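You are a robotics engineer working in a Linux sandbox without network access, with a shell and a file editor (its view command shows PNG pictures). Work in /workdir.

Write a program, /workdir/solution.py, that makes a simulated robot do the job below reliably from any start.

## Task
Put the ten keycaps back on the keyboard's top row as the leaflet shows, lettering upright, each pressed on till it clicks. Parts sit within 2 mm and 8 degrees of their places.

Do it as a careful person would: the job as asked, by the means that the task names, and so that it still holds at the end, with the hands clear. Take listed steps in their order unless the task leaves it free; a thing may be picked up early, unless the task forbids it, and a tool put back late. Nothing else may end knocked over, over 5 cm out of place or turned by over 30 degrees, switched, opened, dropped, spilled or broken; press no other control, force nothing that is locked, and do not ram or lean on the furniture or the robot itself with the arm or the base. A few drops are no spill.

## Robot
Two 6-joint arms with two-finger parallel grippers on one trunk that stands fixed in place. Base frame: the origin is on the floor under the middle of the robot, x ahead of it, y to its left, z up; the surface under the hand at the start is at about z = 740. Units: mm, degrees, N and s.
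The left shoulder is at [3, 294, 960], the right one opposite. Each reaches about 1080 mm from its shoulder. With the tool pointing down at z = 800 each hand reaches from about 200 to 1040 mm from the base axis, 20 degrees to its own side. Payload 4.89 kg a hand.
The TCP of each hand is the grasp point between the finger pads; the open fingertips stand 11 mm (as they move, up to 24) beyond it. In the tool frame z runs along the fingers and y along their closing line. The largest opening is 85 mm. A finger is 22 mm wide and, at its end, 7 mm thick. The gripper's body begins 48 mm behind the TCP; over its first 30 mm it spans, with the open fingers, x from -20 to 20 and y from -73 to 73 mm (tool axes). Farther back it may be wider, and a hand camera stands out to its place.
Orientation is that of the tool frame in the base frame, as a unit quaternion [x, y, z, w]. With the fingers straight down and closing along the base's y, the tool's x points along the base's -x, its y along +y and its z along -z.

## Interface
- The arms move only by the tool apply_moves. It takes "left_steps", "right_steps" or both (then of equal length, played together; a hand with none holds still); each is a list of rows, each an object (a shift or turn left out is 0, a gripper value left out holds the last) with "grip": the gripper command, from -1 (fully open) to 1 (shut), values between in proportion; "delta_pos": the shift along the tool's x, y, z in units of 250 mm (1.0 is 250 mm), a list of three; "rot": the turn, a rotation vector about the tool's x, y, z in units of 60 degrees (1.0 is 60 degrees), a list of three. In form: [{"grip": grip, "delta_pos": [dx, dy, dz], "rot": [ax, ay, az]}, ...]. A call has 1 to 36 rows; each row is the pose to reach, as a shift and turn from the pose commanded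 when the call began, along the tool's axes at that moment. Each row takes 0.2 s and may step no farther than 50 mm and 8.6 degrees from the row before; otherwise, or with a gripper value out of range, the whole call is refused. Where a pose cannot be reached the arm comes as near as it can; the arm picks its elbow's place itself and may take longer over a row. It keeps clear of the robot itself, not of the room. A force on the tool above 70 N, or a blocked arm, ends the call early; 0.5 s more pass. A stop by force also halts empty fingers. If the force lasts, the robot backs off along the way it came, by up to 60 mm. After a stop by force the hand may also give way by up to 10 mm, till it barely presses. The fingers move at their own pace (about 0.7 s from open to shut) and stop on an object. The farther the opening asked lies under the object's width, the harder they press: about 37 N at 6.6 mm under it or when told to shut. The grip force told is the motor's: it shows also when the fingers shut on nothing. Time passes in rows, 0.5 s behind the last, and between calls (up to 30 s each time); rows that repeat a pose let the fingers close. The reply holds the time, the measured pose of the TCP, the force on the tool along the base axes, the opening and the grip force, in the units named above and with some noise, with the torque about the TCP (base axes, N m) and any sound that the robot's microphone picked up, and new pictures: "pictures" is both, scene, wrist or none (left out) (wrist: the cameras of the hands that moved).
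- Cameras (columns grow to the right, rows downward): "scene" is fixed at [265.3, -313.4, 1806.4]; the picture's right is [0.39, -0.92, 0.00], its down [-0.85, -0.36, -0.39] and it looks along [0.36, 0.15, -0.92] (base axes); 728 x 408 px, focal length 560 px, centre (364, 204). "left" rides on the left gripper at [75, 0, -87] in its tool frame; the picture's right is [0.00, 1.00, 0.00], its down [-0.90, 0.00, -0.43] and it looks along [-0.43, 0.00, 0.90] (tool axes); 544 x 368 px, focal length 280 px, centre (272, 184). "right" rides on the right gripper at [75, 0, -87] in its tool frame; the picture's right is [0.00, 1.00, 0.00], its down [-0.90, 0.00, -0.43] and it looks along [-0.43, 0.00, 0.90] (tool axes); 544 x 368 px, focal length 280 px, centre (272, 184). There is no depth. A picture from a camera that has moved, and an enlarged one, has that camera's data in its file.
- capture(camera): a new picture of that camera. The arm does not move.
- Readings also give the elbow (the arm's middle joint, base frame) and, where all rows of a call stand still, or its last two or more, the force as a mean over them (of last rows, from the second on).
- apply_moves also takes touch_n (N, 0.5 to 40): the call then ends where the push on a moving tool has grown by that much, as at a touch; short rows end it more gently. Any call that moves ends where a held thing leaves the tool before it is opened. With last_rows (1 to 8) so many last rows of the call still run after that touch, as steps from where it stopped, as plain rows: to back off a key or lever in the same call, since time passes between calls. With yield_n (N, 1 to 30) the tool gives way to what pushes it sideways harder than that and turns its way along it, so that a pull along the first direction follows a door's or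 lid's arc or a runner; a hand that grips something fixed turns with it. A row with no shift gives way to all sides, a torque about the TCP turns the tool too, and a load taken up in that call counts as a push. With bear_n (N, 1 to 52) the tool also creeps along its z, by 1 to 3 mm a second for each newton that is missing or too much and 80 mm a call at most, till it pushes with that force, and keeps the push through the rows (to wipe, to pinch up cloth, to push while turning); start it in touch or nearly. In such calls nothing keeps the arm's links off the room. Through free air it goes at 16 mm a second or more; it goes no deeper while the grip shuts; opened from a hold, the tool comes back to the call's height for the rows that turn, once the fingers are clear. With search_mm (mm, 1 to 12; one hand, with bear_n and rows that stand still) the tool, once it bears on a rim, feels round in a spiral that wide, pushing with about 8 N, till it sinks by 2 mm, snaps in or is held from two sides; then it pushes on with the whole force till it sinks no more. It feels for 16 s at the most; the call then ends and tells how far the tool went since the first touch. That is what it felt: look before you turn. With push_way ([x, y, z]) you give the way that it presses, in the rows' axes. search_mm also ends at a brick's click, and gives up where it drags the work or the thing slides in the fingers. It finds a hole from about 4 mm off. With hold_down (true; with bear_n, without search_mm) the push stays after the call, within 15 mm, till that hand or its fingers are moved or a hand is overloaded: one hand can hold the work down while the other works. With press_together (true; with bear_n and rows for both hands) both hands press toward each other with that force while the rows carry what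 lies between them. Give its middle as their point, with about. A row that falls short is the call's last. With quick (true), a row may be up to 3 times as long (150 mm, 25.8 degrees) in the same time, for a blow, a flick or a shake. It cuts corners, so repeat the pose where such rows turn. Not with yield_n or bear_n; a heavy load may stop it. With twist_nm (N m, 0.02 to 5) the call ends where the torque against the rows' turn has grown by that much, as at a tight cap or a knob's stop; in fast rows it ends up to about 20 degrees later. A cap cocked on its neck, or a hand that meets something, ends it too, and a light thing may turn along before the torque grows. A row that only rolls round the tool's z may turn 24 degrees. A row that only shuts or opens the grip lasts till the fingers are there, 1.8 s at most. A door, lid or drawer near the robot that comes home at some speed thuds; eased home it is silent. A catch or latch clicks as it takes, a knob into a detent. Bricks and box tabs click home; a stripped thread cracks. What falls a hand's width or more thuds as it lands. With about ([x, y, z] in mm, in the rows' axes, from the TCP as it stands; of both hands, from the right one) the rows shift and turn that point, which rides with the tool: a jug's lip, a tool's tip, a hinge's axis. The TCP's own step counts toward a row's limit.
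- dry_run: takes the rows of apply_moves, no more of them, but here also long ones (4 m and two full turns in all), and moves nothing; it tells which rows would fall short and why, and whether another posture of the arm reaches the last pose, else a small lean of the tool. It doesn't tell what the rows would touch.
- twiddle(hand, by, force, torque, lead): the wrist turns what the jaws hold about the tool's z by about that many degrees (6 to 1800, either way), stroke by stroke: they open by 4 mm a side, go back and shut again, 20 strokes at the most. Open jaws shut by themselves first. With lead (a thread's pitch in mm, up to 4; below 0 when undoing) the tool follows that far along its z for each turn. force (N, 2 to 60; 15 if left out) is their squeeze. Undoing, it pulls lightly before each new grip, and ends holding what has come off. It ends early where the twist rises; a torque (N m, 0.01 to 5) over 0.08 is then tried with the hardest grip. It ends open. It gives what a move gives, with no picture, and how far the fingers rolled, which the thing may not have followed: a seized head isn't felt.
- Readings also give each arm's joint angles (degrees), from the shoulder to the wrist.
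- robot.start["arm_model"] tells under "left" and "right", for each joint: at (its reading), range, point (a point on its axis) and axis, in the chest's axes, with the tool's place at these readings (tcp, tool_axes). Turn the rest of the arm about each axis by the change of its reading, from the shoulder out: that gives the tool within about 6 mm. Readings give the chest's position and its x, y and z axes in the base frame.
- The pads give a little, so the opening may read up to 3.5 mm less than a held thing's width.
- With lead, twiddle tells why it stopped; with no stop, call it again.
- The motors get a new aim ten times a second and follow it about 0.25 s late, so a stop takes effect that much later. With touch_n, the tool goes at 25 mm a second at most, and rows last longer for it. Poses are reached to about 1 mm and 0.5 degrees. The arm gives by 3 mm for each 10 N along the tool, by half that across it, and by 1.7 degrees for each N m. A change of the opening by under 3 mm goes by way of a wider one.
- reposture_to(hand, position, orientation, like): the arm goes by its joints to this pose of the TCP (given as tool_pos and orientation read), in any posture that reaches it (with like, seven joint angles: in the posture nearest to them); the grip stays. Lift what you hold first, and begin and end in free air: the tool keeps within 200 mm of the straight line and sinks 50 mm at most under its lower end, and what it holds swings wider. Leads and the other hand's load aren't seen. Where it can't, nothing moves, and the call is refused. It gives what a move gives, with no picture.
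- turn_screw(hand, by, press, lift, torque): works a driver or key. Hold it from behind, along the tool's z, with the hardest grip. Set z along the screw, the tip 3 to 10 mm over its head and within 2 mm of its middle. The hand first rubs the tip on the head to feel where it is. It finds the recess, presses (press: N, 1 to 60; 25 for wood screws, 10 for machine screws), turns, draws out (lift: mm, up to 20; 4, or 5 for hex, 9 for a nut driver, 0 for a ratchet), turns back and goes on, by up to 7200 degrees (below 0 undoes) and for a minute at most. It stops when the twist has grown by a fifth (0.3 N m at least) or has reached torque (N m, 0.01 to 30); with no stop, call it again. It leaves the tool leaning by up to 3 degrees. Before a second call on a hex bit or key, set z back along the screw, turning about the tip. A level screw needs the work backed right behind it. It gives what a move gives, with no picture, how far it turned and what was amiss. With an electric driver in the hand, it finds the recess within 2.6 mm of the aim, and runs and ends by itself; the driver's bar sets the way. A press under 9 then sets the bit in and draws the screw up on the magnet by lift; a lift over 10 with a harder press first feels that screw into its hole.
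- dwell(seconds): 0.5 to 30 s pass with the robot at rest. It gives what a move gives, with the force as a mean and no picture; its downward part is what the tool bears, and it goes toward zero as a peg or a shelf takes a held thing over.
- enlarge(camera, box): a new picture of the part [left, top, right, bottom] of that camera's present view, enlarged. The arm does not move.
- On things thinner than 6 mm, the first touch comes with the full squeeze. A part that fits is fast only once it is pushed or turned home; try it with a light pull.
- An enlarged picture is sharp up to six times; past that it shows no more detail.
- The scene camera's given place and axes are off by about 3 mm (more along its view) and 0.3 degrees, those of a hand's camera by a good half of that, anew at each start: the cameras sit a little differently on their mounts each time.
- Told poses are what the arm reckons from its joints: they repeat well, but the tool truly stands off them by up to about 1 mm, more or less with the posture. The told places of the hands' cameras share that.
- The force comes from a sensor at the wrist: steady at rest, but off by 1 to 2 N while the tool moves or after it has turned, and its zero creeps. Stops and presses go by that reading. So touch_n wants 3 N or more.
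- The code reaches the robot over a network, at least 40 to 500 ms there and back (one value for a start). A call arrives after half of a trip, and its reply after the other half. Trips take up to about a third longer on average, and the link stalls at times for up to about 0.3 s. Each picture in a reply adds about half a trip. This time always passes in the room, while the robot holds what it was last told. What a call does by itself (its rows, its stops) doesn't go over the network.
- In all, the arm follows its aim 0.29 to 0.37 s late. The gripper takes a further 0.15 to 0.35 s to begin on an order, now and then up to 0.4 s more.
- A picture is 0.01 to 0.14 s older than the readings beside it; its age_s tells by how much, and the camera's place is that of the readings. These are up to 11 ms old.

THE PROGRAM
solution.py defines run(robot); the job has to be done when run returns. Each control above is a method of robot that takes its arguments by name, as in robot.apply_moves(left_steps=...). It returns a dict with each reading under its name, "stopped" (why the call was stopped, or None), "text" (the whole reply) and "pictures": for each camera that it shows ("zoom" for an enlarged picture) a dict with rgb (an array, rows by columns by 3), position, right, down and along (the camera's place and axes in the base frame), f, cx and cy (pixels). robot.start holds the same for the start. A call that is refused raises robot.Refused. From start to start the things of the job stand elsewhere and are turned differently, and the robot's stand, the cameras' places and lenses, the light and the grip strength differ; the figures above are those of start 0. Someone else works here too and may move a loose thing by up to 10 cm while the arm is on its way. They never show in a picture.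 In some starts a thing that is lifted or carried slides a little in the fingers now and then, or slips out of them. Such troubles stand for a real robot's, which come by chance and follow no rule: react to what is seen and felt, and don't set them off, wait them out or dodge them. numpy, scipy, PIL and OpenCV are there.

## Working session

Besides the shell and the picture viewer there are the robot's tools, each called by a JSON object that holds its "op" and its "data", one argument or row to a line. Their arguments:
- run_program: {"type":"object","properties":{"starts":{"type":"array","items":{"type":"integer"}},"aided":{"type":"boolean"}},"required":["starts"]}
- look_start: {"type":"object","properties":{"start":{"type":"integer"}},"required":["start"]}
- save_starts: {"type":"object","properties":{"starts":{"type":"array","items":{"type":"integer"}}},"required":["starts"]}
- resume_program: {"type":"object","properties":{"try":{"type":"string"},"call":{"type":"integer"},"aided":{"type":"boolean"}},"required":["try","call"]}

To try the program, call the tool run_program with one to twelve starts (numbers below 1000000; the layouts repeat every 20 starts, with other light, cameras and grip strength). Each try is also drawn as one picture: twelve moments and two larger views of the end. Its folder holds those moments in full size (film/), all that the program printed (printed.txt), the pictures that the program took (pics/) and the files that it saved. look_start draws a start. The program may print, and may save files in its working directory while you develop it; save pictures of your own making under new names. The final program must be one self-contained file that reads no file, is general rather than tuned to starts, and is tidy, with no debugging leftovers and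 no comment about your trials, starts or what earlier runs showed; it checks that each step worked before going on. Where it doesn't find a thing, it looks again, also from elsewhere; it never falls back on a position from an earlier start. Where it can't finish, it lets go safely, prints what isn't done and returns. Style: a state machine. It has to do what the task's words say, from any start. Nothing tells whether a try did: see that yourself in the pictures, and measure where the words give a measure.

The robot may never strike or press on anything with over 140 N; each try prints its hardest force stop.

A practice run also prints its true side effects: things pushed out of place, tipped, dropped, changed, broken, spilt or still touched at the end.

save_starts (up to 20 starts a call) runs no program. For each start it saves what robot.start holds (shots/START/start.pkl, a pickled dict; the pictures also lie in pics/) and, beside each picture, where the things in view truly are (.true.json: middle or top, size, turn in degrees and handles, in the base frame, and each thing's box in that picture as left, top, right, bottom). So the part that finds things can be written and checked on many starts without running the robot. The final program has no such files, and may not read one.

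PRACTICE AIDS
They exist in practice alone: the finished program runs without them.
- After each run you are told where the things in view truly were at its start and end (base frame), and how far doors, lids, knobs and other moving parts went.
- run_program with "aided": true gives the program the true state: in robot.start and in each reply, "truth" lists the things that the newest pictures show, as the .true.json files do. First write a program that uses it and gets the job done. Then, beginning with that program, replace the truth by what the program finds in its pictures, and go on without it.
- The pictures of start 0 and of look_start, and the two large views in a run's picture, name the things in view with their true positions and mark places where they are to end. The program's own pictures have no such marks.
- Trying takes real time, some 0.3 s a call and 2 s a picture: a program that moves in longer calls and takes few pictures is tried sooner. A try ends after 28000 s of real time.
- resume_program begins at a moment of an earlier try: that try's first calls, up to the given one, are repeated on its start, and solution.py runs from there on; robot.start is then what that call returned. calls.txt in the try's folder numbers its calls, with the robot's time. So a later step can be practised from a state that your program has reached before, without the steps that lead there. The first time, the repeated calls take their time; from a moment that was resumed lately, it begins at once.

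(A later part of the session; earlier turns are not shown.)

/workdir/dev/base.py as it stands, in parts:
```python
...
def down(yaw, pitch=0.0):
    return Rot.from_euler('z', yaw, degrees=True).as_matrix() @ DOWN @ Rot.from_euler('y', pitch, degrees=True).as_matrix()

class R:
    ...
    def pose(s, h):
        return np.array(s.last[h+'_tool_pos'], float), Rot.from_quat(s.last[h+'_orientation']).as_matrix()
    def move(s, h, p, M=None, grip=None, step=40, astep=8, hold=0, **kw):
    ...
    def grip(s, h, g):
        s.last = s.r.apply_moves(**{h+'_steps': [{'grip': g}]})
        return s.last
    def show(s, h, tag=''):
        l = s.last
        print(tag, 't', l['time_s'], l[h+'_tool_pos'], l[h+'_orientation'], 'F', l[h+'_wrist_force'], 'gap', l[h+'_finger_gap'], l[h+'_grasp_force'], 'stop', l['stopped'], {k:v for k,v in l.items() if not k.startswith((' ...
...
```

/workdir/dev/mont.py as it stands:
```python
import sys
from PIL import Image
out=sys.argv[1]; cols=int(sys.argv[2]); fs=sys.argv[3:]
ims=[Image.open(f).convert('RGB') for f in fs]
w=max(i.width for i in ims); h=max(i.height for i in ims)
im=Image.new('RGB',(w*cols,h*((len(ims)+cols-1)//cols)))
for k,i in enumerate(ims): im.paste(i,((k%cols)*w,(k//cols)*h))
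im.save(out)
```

View /workdir/v/a.png

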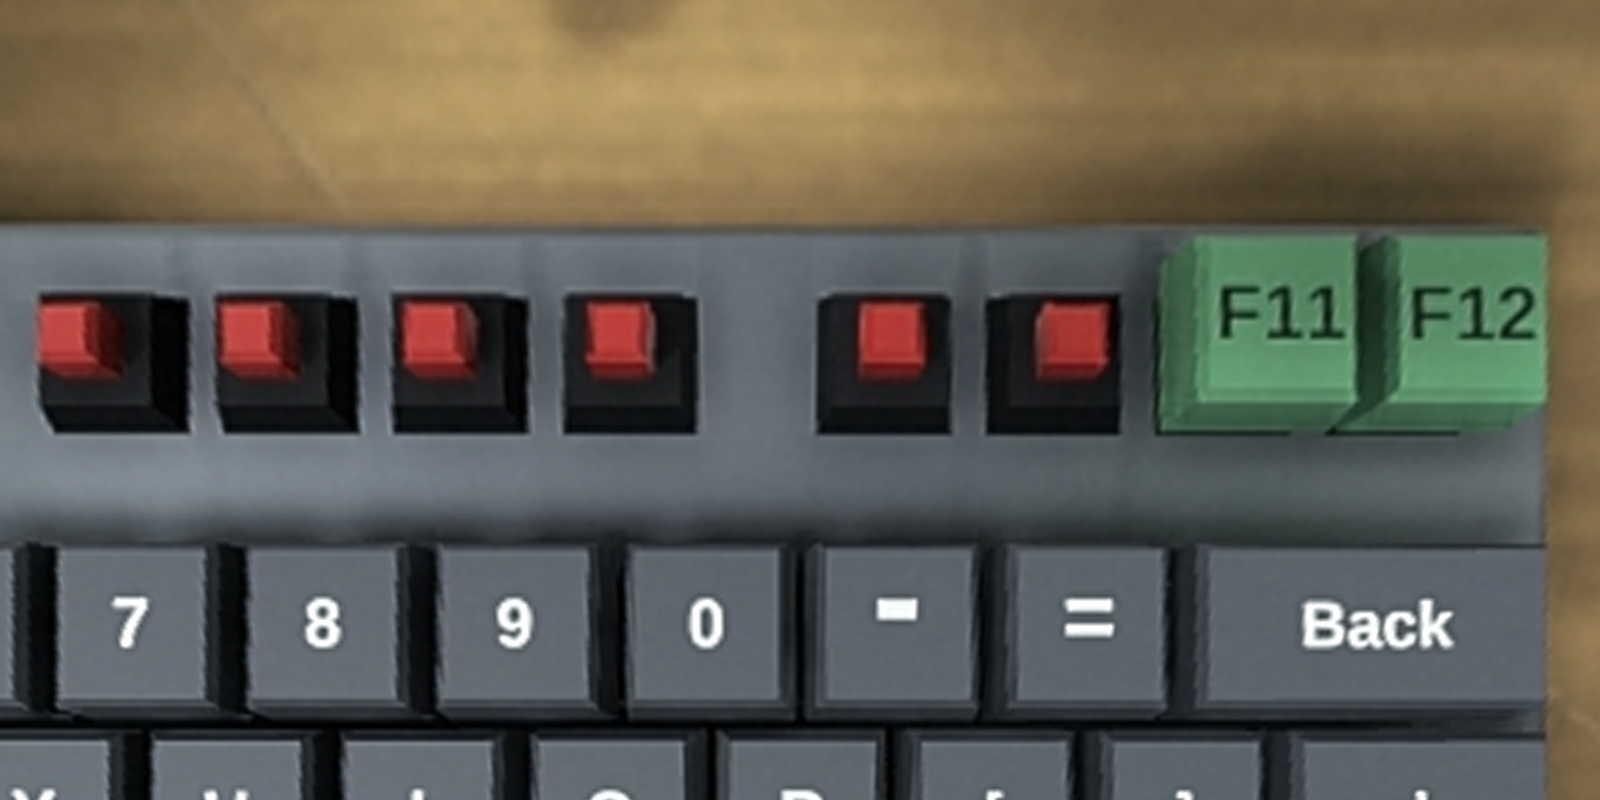

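View /workdir/v/b.png

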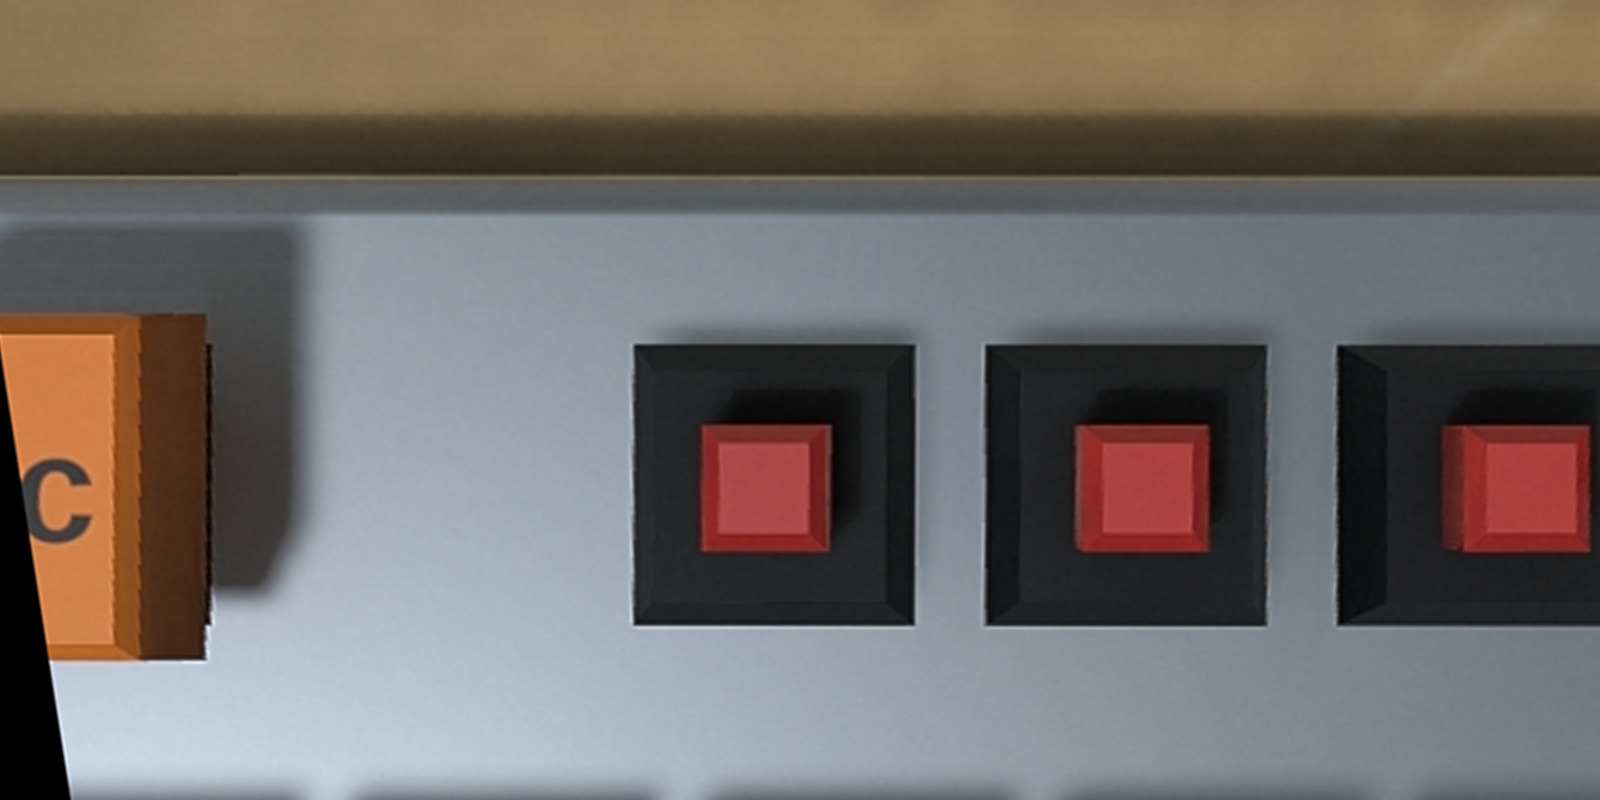

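```bash
cd /workdir; cat dev/base.py > solution.py; cat >> solution.py <<'EOF'
def zoomat(robot, r, h, P, half=30):
    p,M=r.pose(h)
    c=p+M@np.array([75,0,-87.]); q=M.T@(np.array(P)-c)
    z=q@np.array([-.4279,0,.9038]); u=272+280*q[1]/z; v=184+280*(q@np.array([-.9038,0,-.4279]))/z
    w=280*half/z
    return robot.enlarge(camera=h, box=[int(u-w*1.48),int(v-w),int(u+w*1.48),int(v+w)])
def run(robot):
    r = R(robot); h='left'
    tr = {t['name']: t for t in robot.start['truth']}
    kb = np.array(tr['metal keyboard']['centre'])
    o = r.move('right', [550,-500,1050])
    t=tr['function one keycap']; c=np.array(t['centre'])
    r.move(h,[c[0],c[1]+60,820],down(17),grip=1.0)
    r.move(h,[c[0],c[1]+60,775],down(17),hold=2); r.show(h)
    r.move(h,[c[0],c[1]+60,755],down(17),touch_n=4,step=1); r.show(h,'table'); print(r.last['text'])
    r.last=robot.dwell(seconds=0.5); r.show(h)
    r.move(h,[c[0],c[1]+60,800],down(17),grip=0.2)
    r.move(h,[c[0],c[1],800],down(17),grip=0.2)
    r.move(h,[c[0],c[1],767],down(17),hold=2); r.show(h)
    zoomat(robot,r,h,c,20)
    r.grip(h,0.75); r.show(h,'grip')
    zoomat(robot,r,h,c,20)
    r.move(h,[c[0],c[1],830],down(17)); r.show(h)
    p,M=r.pose(h); zoomat(robot,r,h,p+M@[0,0,22],20)
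    s=kb+[53.4,95.25,0]
    r.move(h,[s[0],s[1],830],down(90)); r.show(h)
    r.move(h,[s[0],s[1],800],down(90),hold=2); r.show(h)
    p,M=r.pose(h); zoomat(robot,r,h,p+M@[0,0,26],20)
    robot.capture(camera=h)
    for z in np.arange(794,778,-1.0):
        p,M=r.pose(h)
        r.last=robot.apply_moves(left_steps=[{'delta_pos':[0,0,(6 if z==794 else 1)/250]}]*3); r.show(h,str(z))
        if z%3==0: zoomat(robot,r,h,p+M@[0,0,26],20)
        if r.last[h+'_wrist_force'][2]>25: break
    print(r.last['text'])
    r.grip(h,0.4); r.show(h)
    r.move(h,[s[0],s[1],820],down(90),hold=2); r.show(h)
    zoomat(robot,r,h,[s[0],s[1],765],20)
EOF
```

```text
(no output)
```

{"op": "run_program", "data": {
  "starts": [0],
  "aided": true
}}

```text
start 0: the program ran to its end; ended at 49 s after 41 calls; force stops 0; side effects: none; picture: runs/004_start0/film.png
truly, at the start (base frame, mm): function one keycap middle [559.0, -124.0, 745.0], turned -163.0 degrees; function two keycap middle [487.0, -397.0, 745.0], turned 40.0 degrees; function three keycap middle [797.0, -360.0, 745.0], turned 147.0 degrees; function four keycap middle [800.0, -11.0, 745.0], turned -79.0 degrees; function five keycap middle [785.0, -319.0, 745.0], turned -109.0 degrees; function six keycap middle [872.0, 211.0, 745.0], turned 179.0 degrees; function seven keycap middle [709.0, 95.0, 745.0], turned -162.0 degrees; function eight keycap middle [657.0, -546.0, 745.0], turned -176.0 degrees; function nine keycap middle [858.0, -462.0, 745.0], turned 29.0 degrees; function ten keycap middle [821.0, 123.0, 745.0], turned 125.0 degrees; grey keycap tray middle [665.0, -387.0, 744.0], turned -90.0 degrees; black keycap tray middle [635.0, 199.0, 744.0], turned -91.0 degrees; metal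 keyboard middle [680.0, -115.0, 755.0], turned -90.0 degrees; latte mug middle [990.0, -525.0, 807.0], turned -60.0 degrees; leaflet middle [931.0, -131.0, 873.0], turned -90.0 degrees
truly, at the end (base frame, mm): function one keycap middle [732.0, -20.0, 765.0], turned -90.0 degrees; function two keycap middle [487.0, -397.0, 745.0], turned 40.0 degrees; function three keycap middle [797.0, -360.0, 745.0], turned 147.0 degrees; function four keycap middle [800.0, -11.0, 745.0], turned -79.0 degrees; function five keycap middle [785.0, -319.0, 745.0], turned -109.0 degrees; function seven keycap middle [709.0, 95.0, 745.0], turned -162.0 degrees; function eight keycap middle [657.0, -546.0, 745.0], turned -176.0 degrees; function nine keycap middle [858.0, -462.0, 745.0], turned 29.0 degrees; metal keyboard middle [680.0, -115.0, 755.0], turned -90.0 degrees; leaflet middle [931.0, -131.0, 873.0], turned -90.0 degrees; black keycap tray middle [635.0, 199.0, 744.0], turned -91.0 degrees; grey keycap tray middle [665.0, -387.0, 744.0], turned -90.0 degrees; calculator middle [970.0, 305.0, 750.0], turned -78.0 degrees
1, -0.001] F [-0.4, -2.2, -2.9] gap 17.3 26.9 stop None {}
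790.0 t 29.5 [733.1, -20.0, 790.6] [-0.707, 0.707, 0.001, -0.001] F [-0.4, -2.1, -2.9] gap 17.3 27.0 stop None {}
789.0 t 30.9 [732.8, -20.1, 789.7] [-0.707, 0.707, 0.001, -0.001] F [0.7, -2.2, -2.7] gap 17.3 26.9 stop None {}
788.0 t 32.5 [733.0, -19.9, 788.7] [-0.707, 0.707, 0.001, -0.001] F [0.6, -2.3, -3.1] gap 17.3 26.7 stop None {}
787.0 t 33.9 [733.1, -20.0, 788.3] [-0.707, 0.707, 0.001, -0.001] F [0.5, -1.8, -1.1] gap 17.3 26.7 stop None {}
786.0 t 35.3 [733.1, -20.2, 787.3] [-0.706, 0.708, 0.001, -0.001] F [-0.4, -2.4, 0.2] gap 17.3 27.6 stop None {'heard': 'snap'}
785.0 t 36.9 [733.1, -20.2, 787.3] [-0.706, 0.708, 0.001, -0.001] F [-0.8, -1.6, 2.2] gap 17.3 26.7 stop None {}
784.0 t 38.2 [733.1, -20.2, 787.3] [-0.706, 0.708, 0.001, -0.001] F [-1.4, -1.3, 4.3] gap 17.3 27.1 stop None {}
783.0 t 39.6 [733.1, -20.3, 787.0] [-0.706, 0.708, 0.001, -0.001] F [-2.0, -1.0, 5.5] gap 17.3 26.9 stop None {}
782.0 t 41.2 [733.1, -20.3, 786.8] [-0.706, 0.708, 0.001, -0.001] F [-1.5, -1.1, 5.9] gap 17.3 26.7 stop None {}
781.0 t 42.5 [733.0, -20.4, 786.7] [-0.706, 0.708, 0.001, -0.001] F [-2.0, -0.7, 7.8] gap 17.3 27.4 stop None {}
780.0 t 43.9 [733.0, -20.4, 786.7] [-0.706, 0.708, -0.001, -0.001] F [-2.8, -0.6, 9.9] gap 17.3 27.0 stop None {}
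779.0 t 45.5 [733.0, -20.4, 786.7] [-0.706, 0.708, 0.0, 0.0] F [-3.1, -0.6, 11.8] gap 17.3 26.7 stop None {}
time_s: 45.5
left_tool_pos: [733.0, -20.4, 786.7]
left_orientation: [-0.706, 0.708, 0.0, 0.0]
left_wrist_force: [-3.1, -0.6, 11.8]
left_mean force: [-3.24, -0.64, 11.75]
left_moment: [0.51, 0.11, -0.03]
left_finger_gap: 17.3
left_grasp_force: 26.7
left_joint angles: [23.6, 54.3, 0.0, 63.0, 117.2, 89.9, 113.5]
left_elbow: [373.0, 275.9, 1207.9]
right_tool_pos: [549.8, -499.8, 1050.3]
right_orientation: [0.0, 1.0, 0.0, 0.0]
right_wrist_force: [-0.1, -0.2, -0.2]
right_mean force: [-0.07, 0.11, -0.15]
right_moment: [0.04, 0.0, -0.02]
right_finger_gap: 85.1
right_grasp_force: 0.1
right_joint angles: [-24.9, -0.3, 0.0, 104.0, 103.7, 90.0, -24.9]
right_elbow: [61.0, -413.1, 1385.2]
left joints allow a turn about the tool's z of: [280.0, -60.0]
chest position: [-0.5, 0.2, 960.0]
chest axes: [[1.0, 0.0, 0.0004], [0.0, 1.0, -0.0001], [-0.0004, 0.0001, 1.0]]
 t 47.7 [733.4, -20.2, 786.7] [-0.706, 0.708, 0.001, -0.001] F [2.0, -1.5, -2.8] gap 25.2 0.1 stop None {}
 t 49.1 [732.6, -19.4, 813.0] [0.71, -0.705, 0.002, 0.002] F [0.0, -2.0, -3.0] gap 25.6 0.1 stop None {}
```

```bash
cd /workdir; grep -v '^right\|^chest\|^left_' runs/004_start0/printed.txt | cut -c1-170 | head -24; p=runs/004_start0/pics; python3 dev/mont.py v/a.png 3 $p/*_zoom.png $(ls $p/*_left.png | tail -1)
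```

```text
 t 5.0 [558.9, -64.2, 775.7] [-0.147, 0.989, -0.003, -0.001] F [0.3, -1.8, -0.2] gap 0.0 29.3 stop None {}
table t 8.7 [558.8, -64.1, 764.2] [-0.147, 0.989, -0.003, 0.0] F [0.1, 0.8, 0.2] gap 0.0 29.2 stop stopped in row 15 (left hand): the force on the tool changed by as much
time_s: 8.7
left joints allow a turn about the tool's z of: [220.0, -120.0]
stopped in row 15 (left hand): the force on the tool changed by as much as was asked; the commanded pose now lies on the row's line, as far along as the tool got
 t 9.8 [558.8, -64.1, 764.2] [-0.147, 0.989, -0.003, 0.0] F [-0.1, 0.8, -0.3] gap 0.0 29.2 stop None {}
 t 13.9 [558.7, -124.2, 766.7] [-0.145, 0.989, -0.002, 0.0] F [0.6, 1.4, -1.1] gap 34.0 0.1 stop None {}
grip t 16.2 [558.7, -124.2, 766.8] [-0.145, 0.989, -0.002, 0.0] F [0.8, 1.4, -0.7] gap 17.3 26.7 stop None {}
 t 17.6 [559.3, -123.7, 830.4] [-0.149, 0.989, 0.001, 0.0] F [-0.8, 0.6, -1.1] gap 17.3 26.9 stop None {}
 t 20.6 [733.4, -20.1, 829.5] [0.707, -0.707, 0.0, -0.003] F [-0.2, -2.7, -3.1] gap 17.3 26.7 stop None {}
 t 22.0 [732.8, -19.7, 801.0] [-0.707, 0.707, 0.001, -0.001] F [-0.3, -2.6, -2.9] gap 17.3 26.6 stop None {}
794.0 t 23.8 [732.9, -20.1, 794.6] [-0.707, 0.707, 0.001, -0.001] F [0.4, -2.3, -2.7] gap 17.3 26.9 stop None {}
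793.0 t 25.2 [733.0, -19.9, 793.6] [-0.707, 0.707, 0.001, -0.001] F [-0.2, -2.2, -2.9] gap 17.3 26.8 stop None {}
792.0 t 26.6 [732.9, -19.9, 792.5] [-0.707, 0.707, 0.001, -0.001] F [-0.8, -1.9, -2.7] gap 17.3 27.0 stop None {}
791.0 t 28.1 [733.0, -19.8, 791.5] [-0.707, 0.707, 0.001, -0.001] F [-0.4, -2.2, -2.9] gap 17.3 26.9 stop None {}
790.0 t 29.5 [733.1, -20.0, 790.6] [-0.707, 0.707, 0.001, -0.001] F [-0.4, -2.1, -2.9] gap 17.3 27.0 stop None {}
789.0 t 30.9 [732.8, -20.1, 789.7] [-0.707, 0.707, 0.001, -0.001] F [0.7, -2.2, -2.7] gap 17.3 26.9 stop None {}
788.0 t 32.5 [733.0, -19.9, 788.7] [-0.707, 0.707, 0.001, -0.001] F [0.6, -2.3, -3.1] gap 17.3 26.7 stop None {}
787.0 t 33.9 [733.1, -20.0, 788.3] [-0.707, 0.707, 0.001, -0.001] F [0.5, -1.8, -1.1] gap 17.3 26.7 stop None {}
786.0 t 35.3 [733.1, -20.2, 787.3] [-0.706, 0.708, 0.001, -0.001] F [-0.4, -2.4, 0.2] gap 17.3 27.6 stop None {'heard': 'snap'}
785.0 t 36.9 [733.1, -20.2, 787.3] [-0.706, 0.708, 0.001, -0.001] F [-0.8, -1.6, 2.2] gap 17.3 26.7 stop None {}
784.0 t 38.2 [733.1, -20.2, 787.3] [-0.706, 0.708, 0.001, -0.001] F [-1.4, -1.3, 4.3] gap 17.3 27.1 stop None {}
783.0 t 39.6 [733.1, -20.3, 787.0] [-0.706, 0.708, 0.001, -0.001] F [-2.0, -1.0, 5.5] gap 17.3 26.9 stop None {}
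782.0 t 41.2 [733.1, -20.3, 786.8] [-0.706, 0.708, 0.001, -0.001] F [-1.5, -1.1, 5.9] gap 17.3 26.7 stop None {}
```

View /workdir/v/a.png

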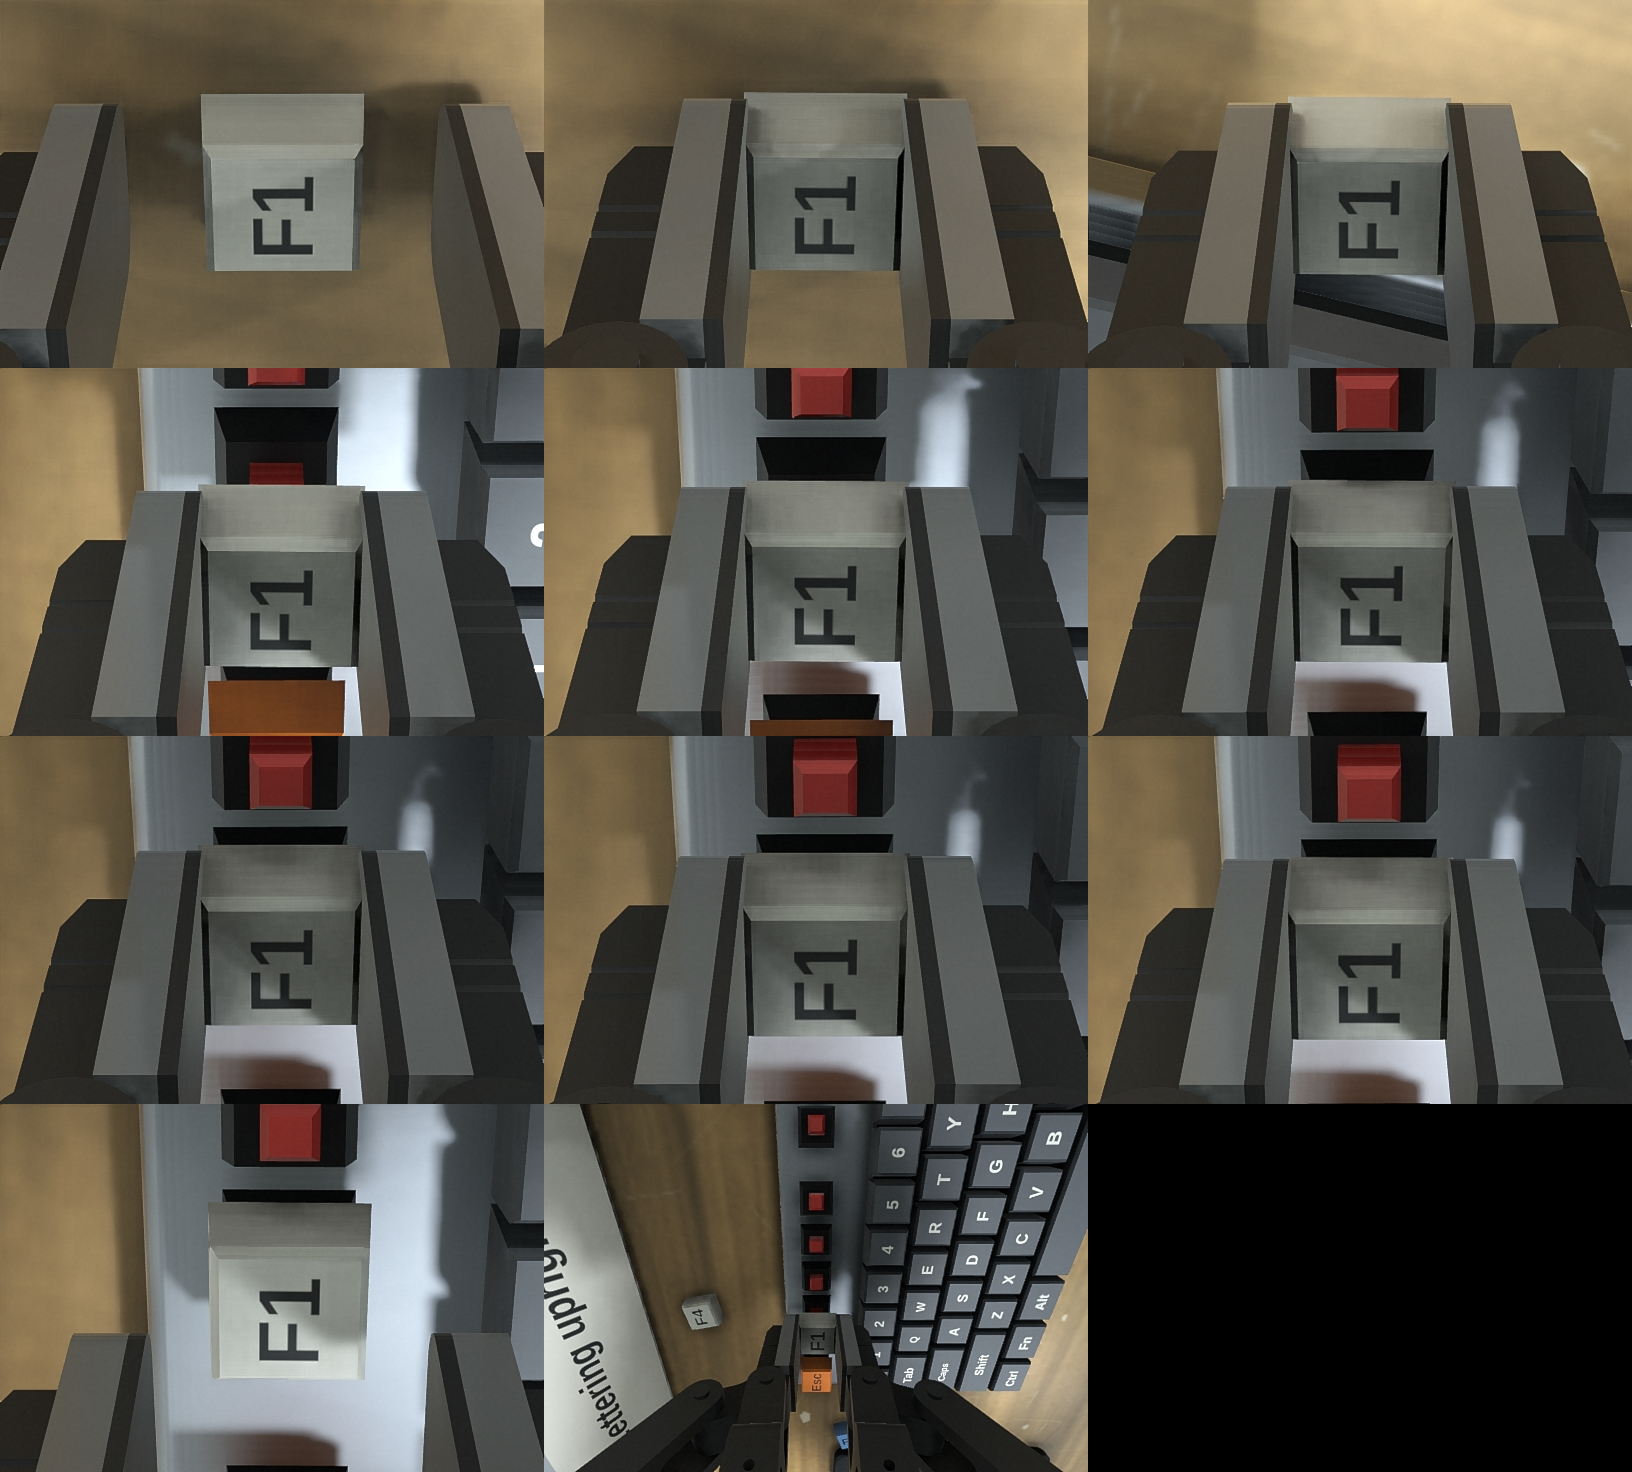

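```bash
cd /workdir; cat > dev/base.py <<'EOF'
import numpy as np, pickle, time
from scipy.spatial.transform import Rotation as Rot

DOWN = np.diag([-1.0, 1.0, -1.0])
def down(yaw, pitch=0.0):
    return Rot.from_euler('z', yaw, degrees=True).as_matrix() @ DOWN @ Rot.from_euler('y', pitch, degrees=True).as_matrix()

class R:
    def __init__(s, robot):
        s.r = robot; s.last = robot.start; s.n = 0
        s.cmd = {h: s.pose(h) for h in ('left','right')}
    def pose(s, h):
        return np.array(s.last[h+'_tool_pos'], float), Rot.from_quat(s.last[h+'_orientation']).as_matrix()
    def move(s, h, p, M=None, grip=None, step=40, astep=8, hold=0, **kw):
        p0, M0 = s.cmd[h]
        if M is None: M = M0
        d = M0.T @ (np.array(p, float) - p0); rv = Rot.from_matrix(M0.T @ M).as_rotvec(degrees=True)
        n = int(max(1, np.ceil(np.linalg.norm(d)/step), np.ceil(np.linalg.norm(rv)/astep)))
        rows = []
        for i in range(1, n+1):
            row = {'delta_pos': list(d*i/n/250), 'rot': list(rv*i/n/60)}
            if grip is not None: row['grip'] = grip
            rows.append(row)
        rows += [rows[-1]]*hold
        s.last = s.r.apply_moves(**{h+'_steps': rows}, **kw)
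        s.cmd[h] = (np.array(p,float), M)
        if s.last['stopped']:
            q = s.pose(h)[0]; u = np.array(p,float)-p0; u/= np.linalg.norm(u)+1e-9
            s.cmd[h] = (p0+u*((q-p0)@u), M)
        return s.last
    def grip(s, h, g):
        s.last = s.r.apply_moves(**{h+'_steps': [{'grip': g}]})
        return s.last
    def show(s, h, tag=''):
        l = s.last; M=s.pose(h)[1]
        print(tag, 't', l['time_s'], 'cmd', s.cmd[h][0].round(1), l[h+'_tool_pos'], Rot.from_matrix(M@DOWN).as_euler('xyz',degrees=True).round(1), 'F', l[h+'_wrist_force'], 'gap', l[h+'_finger_gap'], l[h+'_grasp_force'], 'stop' if l['stopped'] else '', {k:v for k,v in l.items() if not k.startswith(('left','right','chest','text','pictures','truth','time_s','stopped'))} or '')
    def save(s, name, o):
        pickle.dump(o, open(name+'.pkl', 'wb'))
def zoomat(robot, r, h, P, half=30):
    p,M=r.pose(h)
    c=p+M@np.array([75,0,-87.]); q=M.T@(np.array(P)-c)
    z=q@np.array([-.4279,0,.9038]); u=272+280*q[1]/z; v=184+280*(q@np.array([-.9038,0,-.4279]))/z
    w=280*half/z
    return robot.enlarge(camera=h, box=[int(u-w*1.48),int(v-w),int(u+w*1.48),int(v+w)])
def wrap(a): return (a+180)%360-180
EOF
cat dev/base.py > solution.py; cat >> solution.py <<'EOF'
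N='one two three four five six seven eight nine ten'.split()
OFF=[95.25-19.05*i-9.525*(i//4) for i in range(10)]
def run(robot):
    r = R(robot)
    tr = {t['name']: t for t in robot.start['truth']}
    kb = np.array(tr['metal keyboard']['centre'])
    r.move('right', [550,-560,1050])
    def job(h, capn, slot, tries, gz=767):
        t=tr[f'function {N[capn-1]} keycap']; c=np.array(t['centre'])
        yaw=wrap(2*t['yaw'])/2; py=wrap(yaw-90-t['yaw'])
        p,_=r.cmd[h]
        r.move(h,[p[0],p[1],850]); r.move(h,[c[0],c[1],850],down(yaw),grip=0.3)
        r.move(h,[c[0],c[1],gz+c[2]-745],down(yaw),hold=2); r.show(h,'at cap')
        r.grip(h,0.75); r.show(h,'grip')
        r.move(h,[c[0],c[1],830])
        s=kb+[52.4,OFF[slot-1],0]
        r.move(h,[s[0],s[1],830],down(py))
        r.move(h,[s[0],s[1],810],down(py),hold=2); r.show(h,'hover')
        p,M=r.pose(h); zoomat(robot,r,h,p+M@[3,0,26],22)
        for dx,dy,da in tries:
            r.move(h,[s[0]+dx,s[1]+dy,gz+29],down(py+da),hold=1)
            r.move(h,[s[0]+dx,s[1]+dy,gz+16],down(py+da),step=1,hold=2); r.show(h,f'cap {capn} try {dx} {dy} {da}')
            snapped='snap' in str(r.last.get('heard'))
            if snapped:
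                break
            p,M=r.pose(h); zoomat(robot,r,h,p+M@[0,0,22],16)
            r.move(h,[s[0]+dx,s[1]+dy,gz+29],down(py+da))
        p,M=r.pose(h); zoomat(robot,r,h,p+M@[0,0,22],16)
        r.grip(h,0.5); r.show(h,'open')
        p,_=r.cmd[h]; r.move(h,[p[0],p[1],820],hold=1)
        o=zoomat(robot,r,h,[s[0],s[1],765],22)
        print([ (x['name'],x['centre'],x['yaw'],x['tilt']) for x in o['truth'] if N[capn-1] in x['name']])
    job('left',1,1,[(d,0,0) for d in (3,2.5,2,1.5,1,.5,0)])
    job('left',4,3,[(0,d,0) for d in (3,2.5,2,1.5,1,.5,0)])
    job('left',7,2,[(0,0,0)])
    job('left',10,5,[(0,0,d) for d in (16,12,9,6,3,0)])
    job('left',6,7,[(-d,0,0) for d in (3,2.5,2,1.5,1,.5,0)])
EOF
```

```text
(no output)
```

{"op": "run_program", "data": {
  "starts": [0],
  "aided": true
}}

```text
start 0: the program ran to its end; ended at 260 s after 173 calls; force stops 1, the hardest at 70 N; side effects: none; picture: runs/005_start0/film.png
truly, at the start (base frame, mm): function one keycap middle [559.0, -124.0, 745.0], turned -163.0 degrees; function two keycap middle [487.0, -397.0, 745.0], turned 40.0 degrees; function three keycap middle [797.0, -360.0, 745.0], turned 147.0 degrees; function four keycap middle [800.0, -11.0, 745.0], turned -79.0 degrees; function five keycap middle [785.0, -319.0, 745.0], turned -109.0 degrees; function six keycap middle [872.0, 211.0, 745.0], turned 179.0 degrees; function seven keycap middle [709.0, 95.0, 745.0], turned -162.0 degrees; function eight keycap middle [657.0, -546.0, 745.0], turned -176.0 degrees; function nine keycap middle [858.0, -462.0, 745.0], turned 29.0 degrees; function ten keycap middle [821.0, 123.0, 745.0], turned 125.0 degrees; grey keycap tray middle [665.0, -387.0, 744.0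], turned -90.0 degrees; black keycap tray middle [635.0, 199.0, 744.0], turned -91.0 degrees; metal keyboard middle [680.0, -115.0, 755.0], turned -90.0 degrees; latte mug middle [990.0, -525.0, 807.0], turned -60.0 degrees; leaflet middle [931.0, -131.0, 873.0], turned -90.0 degrees
truly, at the end (base frame, mm): function one keycap middle [583.0, -77.0, 745.0], turned -163.0 degrees; function two keycap middle [487.0, -397.0, 745.0], turned 40.0 degrees; function three keycap middle [797.0, -360.0, 745.0], turned 147.0 degrees; function four keycap middle [733.0, -58.0, 765.0], turned -89.0 degrees; function five keycap middle [785.0, -319.0, 745.0], turned -109.0 degrees; function six keycap middle [872.0, 211.0, 745.0], turned 179.0 degrees; function seven keycap middle [708.0, 100.0, 745.0], turned -162.0 degrees; function eight keycap middle [657.0, -546.0, 745.0], turned -176.0 degrees; function nine keycap middle [858.0, -462.0, 745.0], turned 29.0 degrees; function ten keycap middle [825.0, 126.0, 745.0], turned 127.0 degrees; metal keyboard middle [680.0, -115.0, 755.0], turned -90.0 degrees; leaflet middle [931.0, -131.0, 873.0], turned -90.0 degrees; grey keycap tray middle [665.0, -387.0, 744.0], turned -90.0 degrees; black keycap tray middle [635.0, 199.0, 744.0], turned -91.0 degrees
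F [0.4, -3.7, -4.2] gap 10.4 0.1  {'stops so far': '1, the hardest at 70 N'}
cap 10 try 0 0 3 t 189.9 cmd [ 732.4 -105.5  783. ] [733.0, -104.0, 786.9] [-0.6 -0.7 93.2] F [-0.1, -3.7, -3.7] gap 10.4 0.0  {'stops so far': '1, the hardest at 70 N'}
cap 10 try 0 0 0 t 196.1 cmd [ 732.4 -105.5  783. ] [733.0, -103.9, 787.3] [-0.6 -0.7 90.4] F [0.1, -4.2, -2.9] gap 10.4 0.0  {'stops so far': '1, the hardest at 70 N'}
open t 198.9 cmd [ 732.4 -105.5  796. ] [732.6, -103.9, 800.2] [-0.6 -0.7 89.8] F [-0.3, -4.1, -3.7] gap 21.2 0.0  {'stops so far': '1, the hardest at 70 N'}
[('function ten keycap', [825.0, 126.0, 745.0], 127.0, 0)]
at cap t 206.5 cmd [872. 211. 767.] [872.1, 213.5, 775.4] [ 0.8 -0.5 -1. ] F [0.3, 0.6, -0.7] gap 30.4 0.1  {'stops so far': '1, the hardest at 70 N'}
grip t 208.1 cmd [872. 211. 767.] [872.4, 212.9, 775.6] [ 0.8 -0.5 -1. ] F [0.6, 0.4, -0.2] gap 10.4 0.0  {'stops so far': '1, the hardest at 70 N'}
hover t 213.9 cmd [ 732.4 -143.6  810. ] [732.9, -142.1, 813.3] [-0.2 -0.7 90.2] F [-0.4, -2.9, -2.9] gap 10.4 0.0  {'stops so far': '1, the hardest at 70 N'}
cap 6 try -3 0 0 t 219.2 cmd [ 729.4 -143.6  783. ] [730.9, -142.0, 787.5] [-0.4 -0.7 90.2] F [1.8, -3.0, -0.4] gap 10.4 0.4  {'stops so far': '1, the hardest at 70 N'}
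cap 6 try -2.5 0 0 t 225.3 cmd [ 729.9 -143.6  783. ] [731.0, -141.9, 786.8] [-0.3 -0.6 90.1] F [0.5, -3.4, -2.8] gap 10.4 0.0  {'stops so far': '1, the hardest at 70 N'}
cap 6 try -2 0 0 t 231.5 cmd [ 730.4 -143.6  783. ] [731.3, -141.7, 786.5] [-0.3 -0.6 90.1] F [0.3, -3.5, -3.4] gap 10.4 0.1  {'stops so far': '1, the hardest at 70 N'}
cap 6 try -1.5 0 0 t 237.6 cmd [ 730.9 -143.6  783. ] [731.6, -141.9, 786.8] [-0.3 -0.6 90.1] F [0.8, -3.6, -2.9] gap 10.4 0.1  {'stops so far': '1, the hardest at 70 N'}
cap 6 try -1 0 0 t 243.8 cmd [ 731.4 -143.6  783. ] [732.2, -141.3, 786.5] [-0.3 -0.6 90.1] F [-0.2, -3.6, -2.7] gap 10.4 0.2  {'stops so far': '1, the hardest at 70 N'}
cap 6 try -0.5 0 0 t 250.0 cmd [ 731.9 -143.6  783. ] [732.9, -141.5, 786.5] [-0.3 -0.6 90.1] F [-0.2, -4.2, -3.8] gap 10.4 0.1  {'stops so far': '1, the hardest at 70 N'}
cap 6 try 0 0 0 t 256.2 cmd [ 732.4 -143.6  783. ] [732.9, -141.5, 786.1] [-0.3 -0.6 90.1] F [-0.3, -4.0, -3.0] gap 10.4 0.1  {'stops so far': '1, the hardest at 70 N'}
open t 259.0 cmd [ 732.4 -143.6  796. ] [733.2, -141.7, 799.9] [-0.3 -0.6 90.1] F [-0.4, -3.2, -3.6] gap 21.2 0.1  {'stops so far': '1, the hardest at 70 N'}
[('function six keycap', [872.0, 211.0, 745.0], 179.0, 0)]
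```

```bash
cd /workdir; d=$(ls -d runs/* | tail -1); cat $d/printed.txt | cut -c1-190; python3 dev/mont.py v/a.png 4 $d/pics/*_zoom.png
```

```text
at cap t 6.8 cmd [ 559. -124.  767.] [559.0, -124.4, 767.3] [-0.1 -0.1 17. ] F [-0.2, -1.0, -0.2] gap 29.5 0.0  
grip t 8.4 cmd [ 559. -124.  767.] [559.0, -124.4, 767.3] [-0.1 -0.1 17. ] F [-0.2, -0.7, -0.1] gap 10.8 0.0  
hover t 13.8 cmd [732.4 -19.8 810. ] [732.7, -19.8, 810.1] [ 0.1  0.1 89.7] F [0.4, -3.4, -3.5] gap 10.8 0.1  
cap 1 try 3 0 0 t 19.1 cmd [735.4 -19.8 783. ] [735.5, -20.0, 784.3] [ 0.1  0.1 89.7] F [-0.1, -3.7, -0.7] gap 10.8 0.2  
cap 1 try 2.5 0 0 t 25.2 cmd [734.9 -19.8 783. ] [735.5, -20.1, 784.4] [ 0.1  0.1 89.7] F [-0.6, -3.9, -0.4] gap 10.8 0.6  
cap 1 try 2 0 0 t 31.4 cmd [734.4 -19.8 783. ] [734.5, -20.3, 784.1] [ 0.2  0.  89.7] F [0.7, -3.5, -0.7] gap 10.8 0.1  
cap 1 try 1.5 0 0 t 37.5 cmd [733.9 -19.8 783. ] [734.0, -20.2, 784.1] [ 0.2  0.  89.7] F [-0.4, -3.5, -0.1] gap 10.8 0.2  
cap 1 try 1 0 0 t 43.6 cmd [733.4 -19.8 783. ] [733.9, -20.4, 784.1] [ 0.1  0.1 89.7] F [-0.3, -4.3, -0.2] gap 10.8 0.0  
cap 1 try 0.5 0 0 t 49.8 cmd [732.9 -19.8 783. ] [733.5, -20.2, 784.0] [ 0.1  0.1 89.7] F [0.3, -3.4, -1.6] gap 10.8 0.2  
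cap 1 try 0 0 0 t 56.0 cmd [732.4 -19.8 783. ] [733.1, -20.4, 783.9] [-0.   0.2 89.7] F [0.7, -3.4, -2.7] gap 10.8 0.0  
open t 58.8 cmd [732.4 -19.8 796. ] [733.0, -20.4, 796.0] [ 0.1  0.1 90.2] F [0.0, -3.4, -2.9] gap 21.6 0.0  
[('function one keycap', [583.0, -77.0, 745.0], -163.0, 0)]
at cap t 68.2 cmd [800. -11. 767.] [800.7, -10.9, 767.3] [ -0.2   0.  -78.8] F [0.3, 3.2, 3.1] gap 29.5 0.0  
grip t 70.2 cmd [800. -11. 767.] [800.8, -10.9, 767.6] [ -0.2   0.  -79.3] F [0.4, 2.9, 5.8] gap 17.3 33.7  
hover t 74.1 cmd [732.4 -57.8 810. ] [732.3, -57.9, 809.9] [ -0.1  -0.1 -90.2] F [0.0, 2.9, 3.2] gap 17.3 32.9  
cap 4 try 0 3 0 t 79.3 cmd [732.4 -54.8 783. ] [733.2, -57.4, 787.6] [  0.1  -0.6 -90.2] F [0.0, -0.6, 10.9] gap 17.3 33.3  
cap 4 try 0 2.5 0 t 85.6 cmd [732.4 -55.4 783. ] [733.2, -57.3, 787.6] [  0.1  -0.4 -90.2] F [-0.7, -0.7, 10.9] gap 17.3 33.2  
cap 4 try 0 2 0 t 91.8 cmd [732.4 -55.8 783. ] [733.0, -57.6, 787.5] [  0.1  -0.2 -90.2] F [0.8, 1.3, 11.1] gap 17.3 32.7  
cap 4 try 0 1.5 0 t 98.0 cmd [732.4 -56.4 783. ] [732.8, -57.6, 787.5] [  0.2  -0.3 -90.2] F [0.9, 1.8, 10.5] gap 17.3 33.1  
cap 4 try 0 1 0 t 104.2 cmd [732.4 -56.8 783. ] [733.0, -57.7, 787.5] [  0.1  -0.2 -90.2] F [-0.4, 1.9, 11.0] gap 17.3 33.4  
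cap 4 try 0 0.5 0 t 110.3 cmd [732.4 -57.4 783. ] [733.2, -57.5, 787.6] [  0.1  -0.2 -90.2] F [-0.3, 3.0, 10.7] gap 17.3 33.9  
cap 4 try 0 0 0 t 116.5 cmd [732.4 -57.8 783. ] [733.7, -58.5, 787.9] [  0.1  -0.1 -90.2] F [-0.7, 4.1, 10.3] gap 17.3 33.2  
open t 119.5 cmd [732.4 -57.8 796. ] [732.8, -58.0, 796.2] [ -0.1  -0.1 -90.2] F [-0.1, 3.4, 3.3] gap 21.2 0.0  
[('function four keycap', [733.0, -58.0, 765.0], -89.0, 0)]
at cap t 127.3 cmd [709.  95. 767.] [709.7, 94.1, 772.2] [ 0.5 -0.1 17.8] F [-2.2, -0.2, 10.2] gap 30.4 1.9  
grip t 128.5 cmd [709.  95. 767.] [709.7, 96.8, 774.2] [ 0.6 -0.4 17.9] F [-0.9, -1.2, 3.3] gap 11.2 1.6 stop {'stops so far': '1, the hardest at 70 N'}
hover t 134.4 cmd [732.4 -38.8 810. ] [732.7, -36.8, 815.0] [-0.2 -0.6 90.2] F [-0.6, -3.8, -3.3] gap 12.4 0.1  {'stops so far': '1, the hardest at 70 N'}
cap 7 try 0 0 0 t 139.6 cmd [732.4 -38.8 783. ] [733.0, -36.6, 788.2] [-0.2 -0.6 90.2] F [0.6, -3.7, -3.3] gap 12.4 0.0  {'stops so far': '1, the hardest at 70 N'}
open t 142.4 cmd [732.4 -38.8 796. ] [733.0, -36.6, 800.9] [-0.2 -0.6 90.2] F [0.4, -3.1, -3.8] gap 21.2 0.1  {'stops so far': '1, the hardest at 70 N'}
[('function seven keycap', [708.0, 100.0, 745.0], -162.0, 0)]
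at cap t 151.1 cmd [821. 123. 767.] [821.9, 125.0, 774.4] [  0.8   0.2 -54.8] F [0.0, 2.4, 2.3] gap 30.4 0.0  {'stops so far': '1, the hardest at 70 N'}
grip t 152.5 cmd [821. 123. 767.] [821.9, 125.0, 774.5] [  0.8   0.2 -54.8] F [0.2, 2.7, 1.7] gap 10.4 0.1  {'stops so far': '1, the hardest at 70 N'}
hover t 159.6 cmd [ 732.4 -105.5  810. ] [732.8, -104.1, 814.0] [-0.3 -0.5 90. ] F [0.3, -4.0, -3.7] gap 10.4 0.0  {'stops so far': '1, the hardest at 70 N'}
cap 10 try 0 0 16 t 165.2 cmd [ 732.4 -105.5  783. ] [733.0, -103.8, 787.2] [ -0.6  -0.7 106.1] F [-0.5, -4.1, -3.7] gap 10.4 0.1  {'stops so far': '1, the hardest at 70 N'}
cap 10 try 0 0 12 t 171.4 cmd [ 732.4 -105.5  783. ] [733.1, -103.8, 787.4] [ -0.6  -0.7 102.2] F [-0.2, -4.1, -3.8] gap 10.4 0.1  {'stops so far': '1, the hardest at 70 N'}
cap 10 try 0 0 9 t 177.6 cmd [ 732.4 -105.5  783. ] [732.9, -103.7, 786.8] [-0.6 -0.7 99. ] F [-0.1, -4.8, -3.3] gap 10.4 0.0  {'stops so far': '1, the hardest at 70 N'}
cap 10 try 0 0 6 t 183.8 cmd [ 732.4 -105.5  783. ] [732.9, -103.9, 786.9] [-0.6 -0.7 96. ] F [0.4, -3.7, -4.2] gap 10.4 0.1  {'stops so far': '1, the hardest at 70 N'}
cap 10 try 0 0 3 t 189.9 cmd [ 732.4 -105.5  783. ] [733.0, -104.0, 786.9] [-0.6 -0.7 93.2] F [-0.1, -3.7, -3.7] gap 10.4 0.0  {'stops so far': '1, the hardest at 70 N'}
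cap 10 try 0 0 0 t 196.1 cmd [ 732.4 -105.5  783. ] [733.0, -103.9, 787.3] [-0.6 -0.7 90.4] F [0.1, -4.2, -2.9] gap 10.4 0.0  {'stops so far': '1, the hardest at 70 N'}
open t 198.9 cmd [ 732.4 -105.5  796. ] [732.6, -103.9, 800.2] [-0.6 -0.7 89.8] F [-0.3, -4.1, -3.7] gap 21.2 0.0  {'stops so far': '1, the hardest at 70 N'}
[('function ten keycap', [825.0, 126.0, 745.0], 127.0, 0)]
at cap t 206.5 cmd [872. 211. 767.] [872.1, 213.5, 775.4] [ 0.8 -0.5 -1. ] F [0.3, 0.6, -0.7] gap 30.4 0.1  {'stops so far': '1, the hardest at 70 N'}
grip t 208.1 cmd [872. 211. 767.] [872.4, 212.9, 775.6] [ 0.8 -0.5 -1. ] F [0.6, 0.4, -0.2] gap 10.4 0.0  {'stops so far': '1, the hardest at 70 N'}
hover t 213.9 cmd [ 732.4 -143.6  810. ] [732.9, -142.1, 813.3] [-0.2 -0.7 90.2] F [-0.4, -2.9, -2.9] gap 10.4 0.0  {'stops so far': '1, the hardest at 70 N'}
cap 6 try -3 0 0 t 219.2 cmd [ 729.4 -143.6  783. ] [730.9, -142.0, 787.5] [-0.4 -0.7 90.2] F [1.8, -3.0, -0.4] gap 10.4 0.4  {'stops so far': '1, the hardest at 70 N'}
cap 6 try -2.5 0 0 t 225.3 cmd [ 729.9 -143.6  783. ] [731.0, -141.9, 786.8] [-0.3 -0.6 90.1] F [0.5, -3.4, -2.8] gap 10.4 0.0  {'stops so far': '1, the hardest at 70 N'}
cap 6 try -2 0 0 t 231.5 cmd [ 730.4 -143.6  783. ] [731.3, -141.7, 786.5] [-0.3 -0.6 90.1] F [0.3, -3.5, -3.4] gap 10.4 0.1  {'stops so far': '1, the hardest at 70 N'}
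cap 6 try -1.5 0 0 t 237.6 cmd [ 730.9 -143.6  783. ] [731.6, -141.9, 786.8] [-0.3 -0.6 90.1] F [0.8, -3.6, -2.9] gap 10.4 0.1  {'stops so far': '1, the hardest at 70 N'}
cap 6 try -1 0 0 t 243.8 cmd [ 731.4 -143.6  783. ] [732.2, -141.3, 786.5] [-0.3 -0.6 90.1] F [-0.2, -3.6, -2.7] gap 10.4 0.2  {'stops so far': '1, the hardest at 70 N'}
cap 6 try -0.5 0 0 t 250.0 cmd [ 731.9 -143.6  783. ] [732.9, -141.5, 786.5] [-0.3 -0.6 90.1] F [-0.2, -4.2, -3.8] gap 10.4 0.1  {'stops so far': '1, the hardest at 70 N'}
cap 6 try 0 0 0 t 256.2 cmd [ 732.4 -143.6  783. ] [732.9, -141.5, 786.1] [-0.3 -0.6 90.1] F [-0.3, -4.0, -3.0] gap 10.4 0.1  {'stops so far': '1, the hardest at 70 N'}
open t 259.0 cmd [ 732.4 -143.6  796. ] [733.2, -141.7, 799.9] [-0.3 -0.6 90.1] F [-0.4, -3.2, -3.6] gap 21.2 0.1  {'stops so far': '1, the hardest at 70 N'}
[('function six keycap', [872.0, 211.0, 745.0], 179.0, 0)]
```

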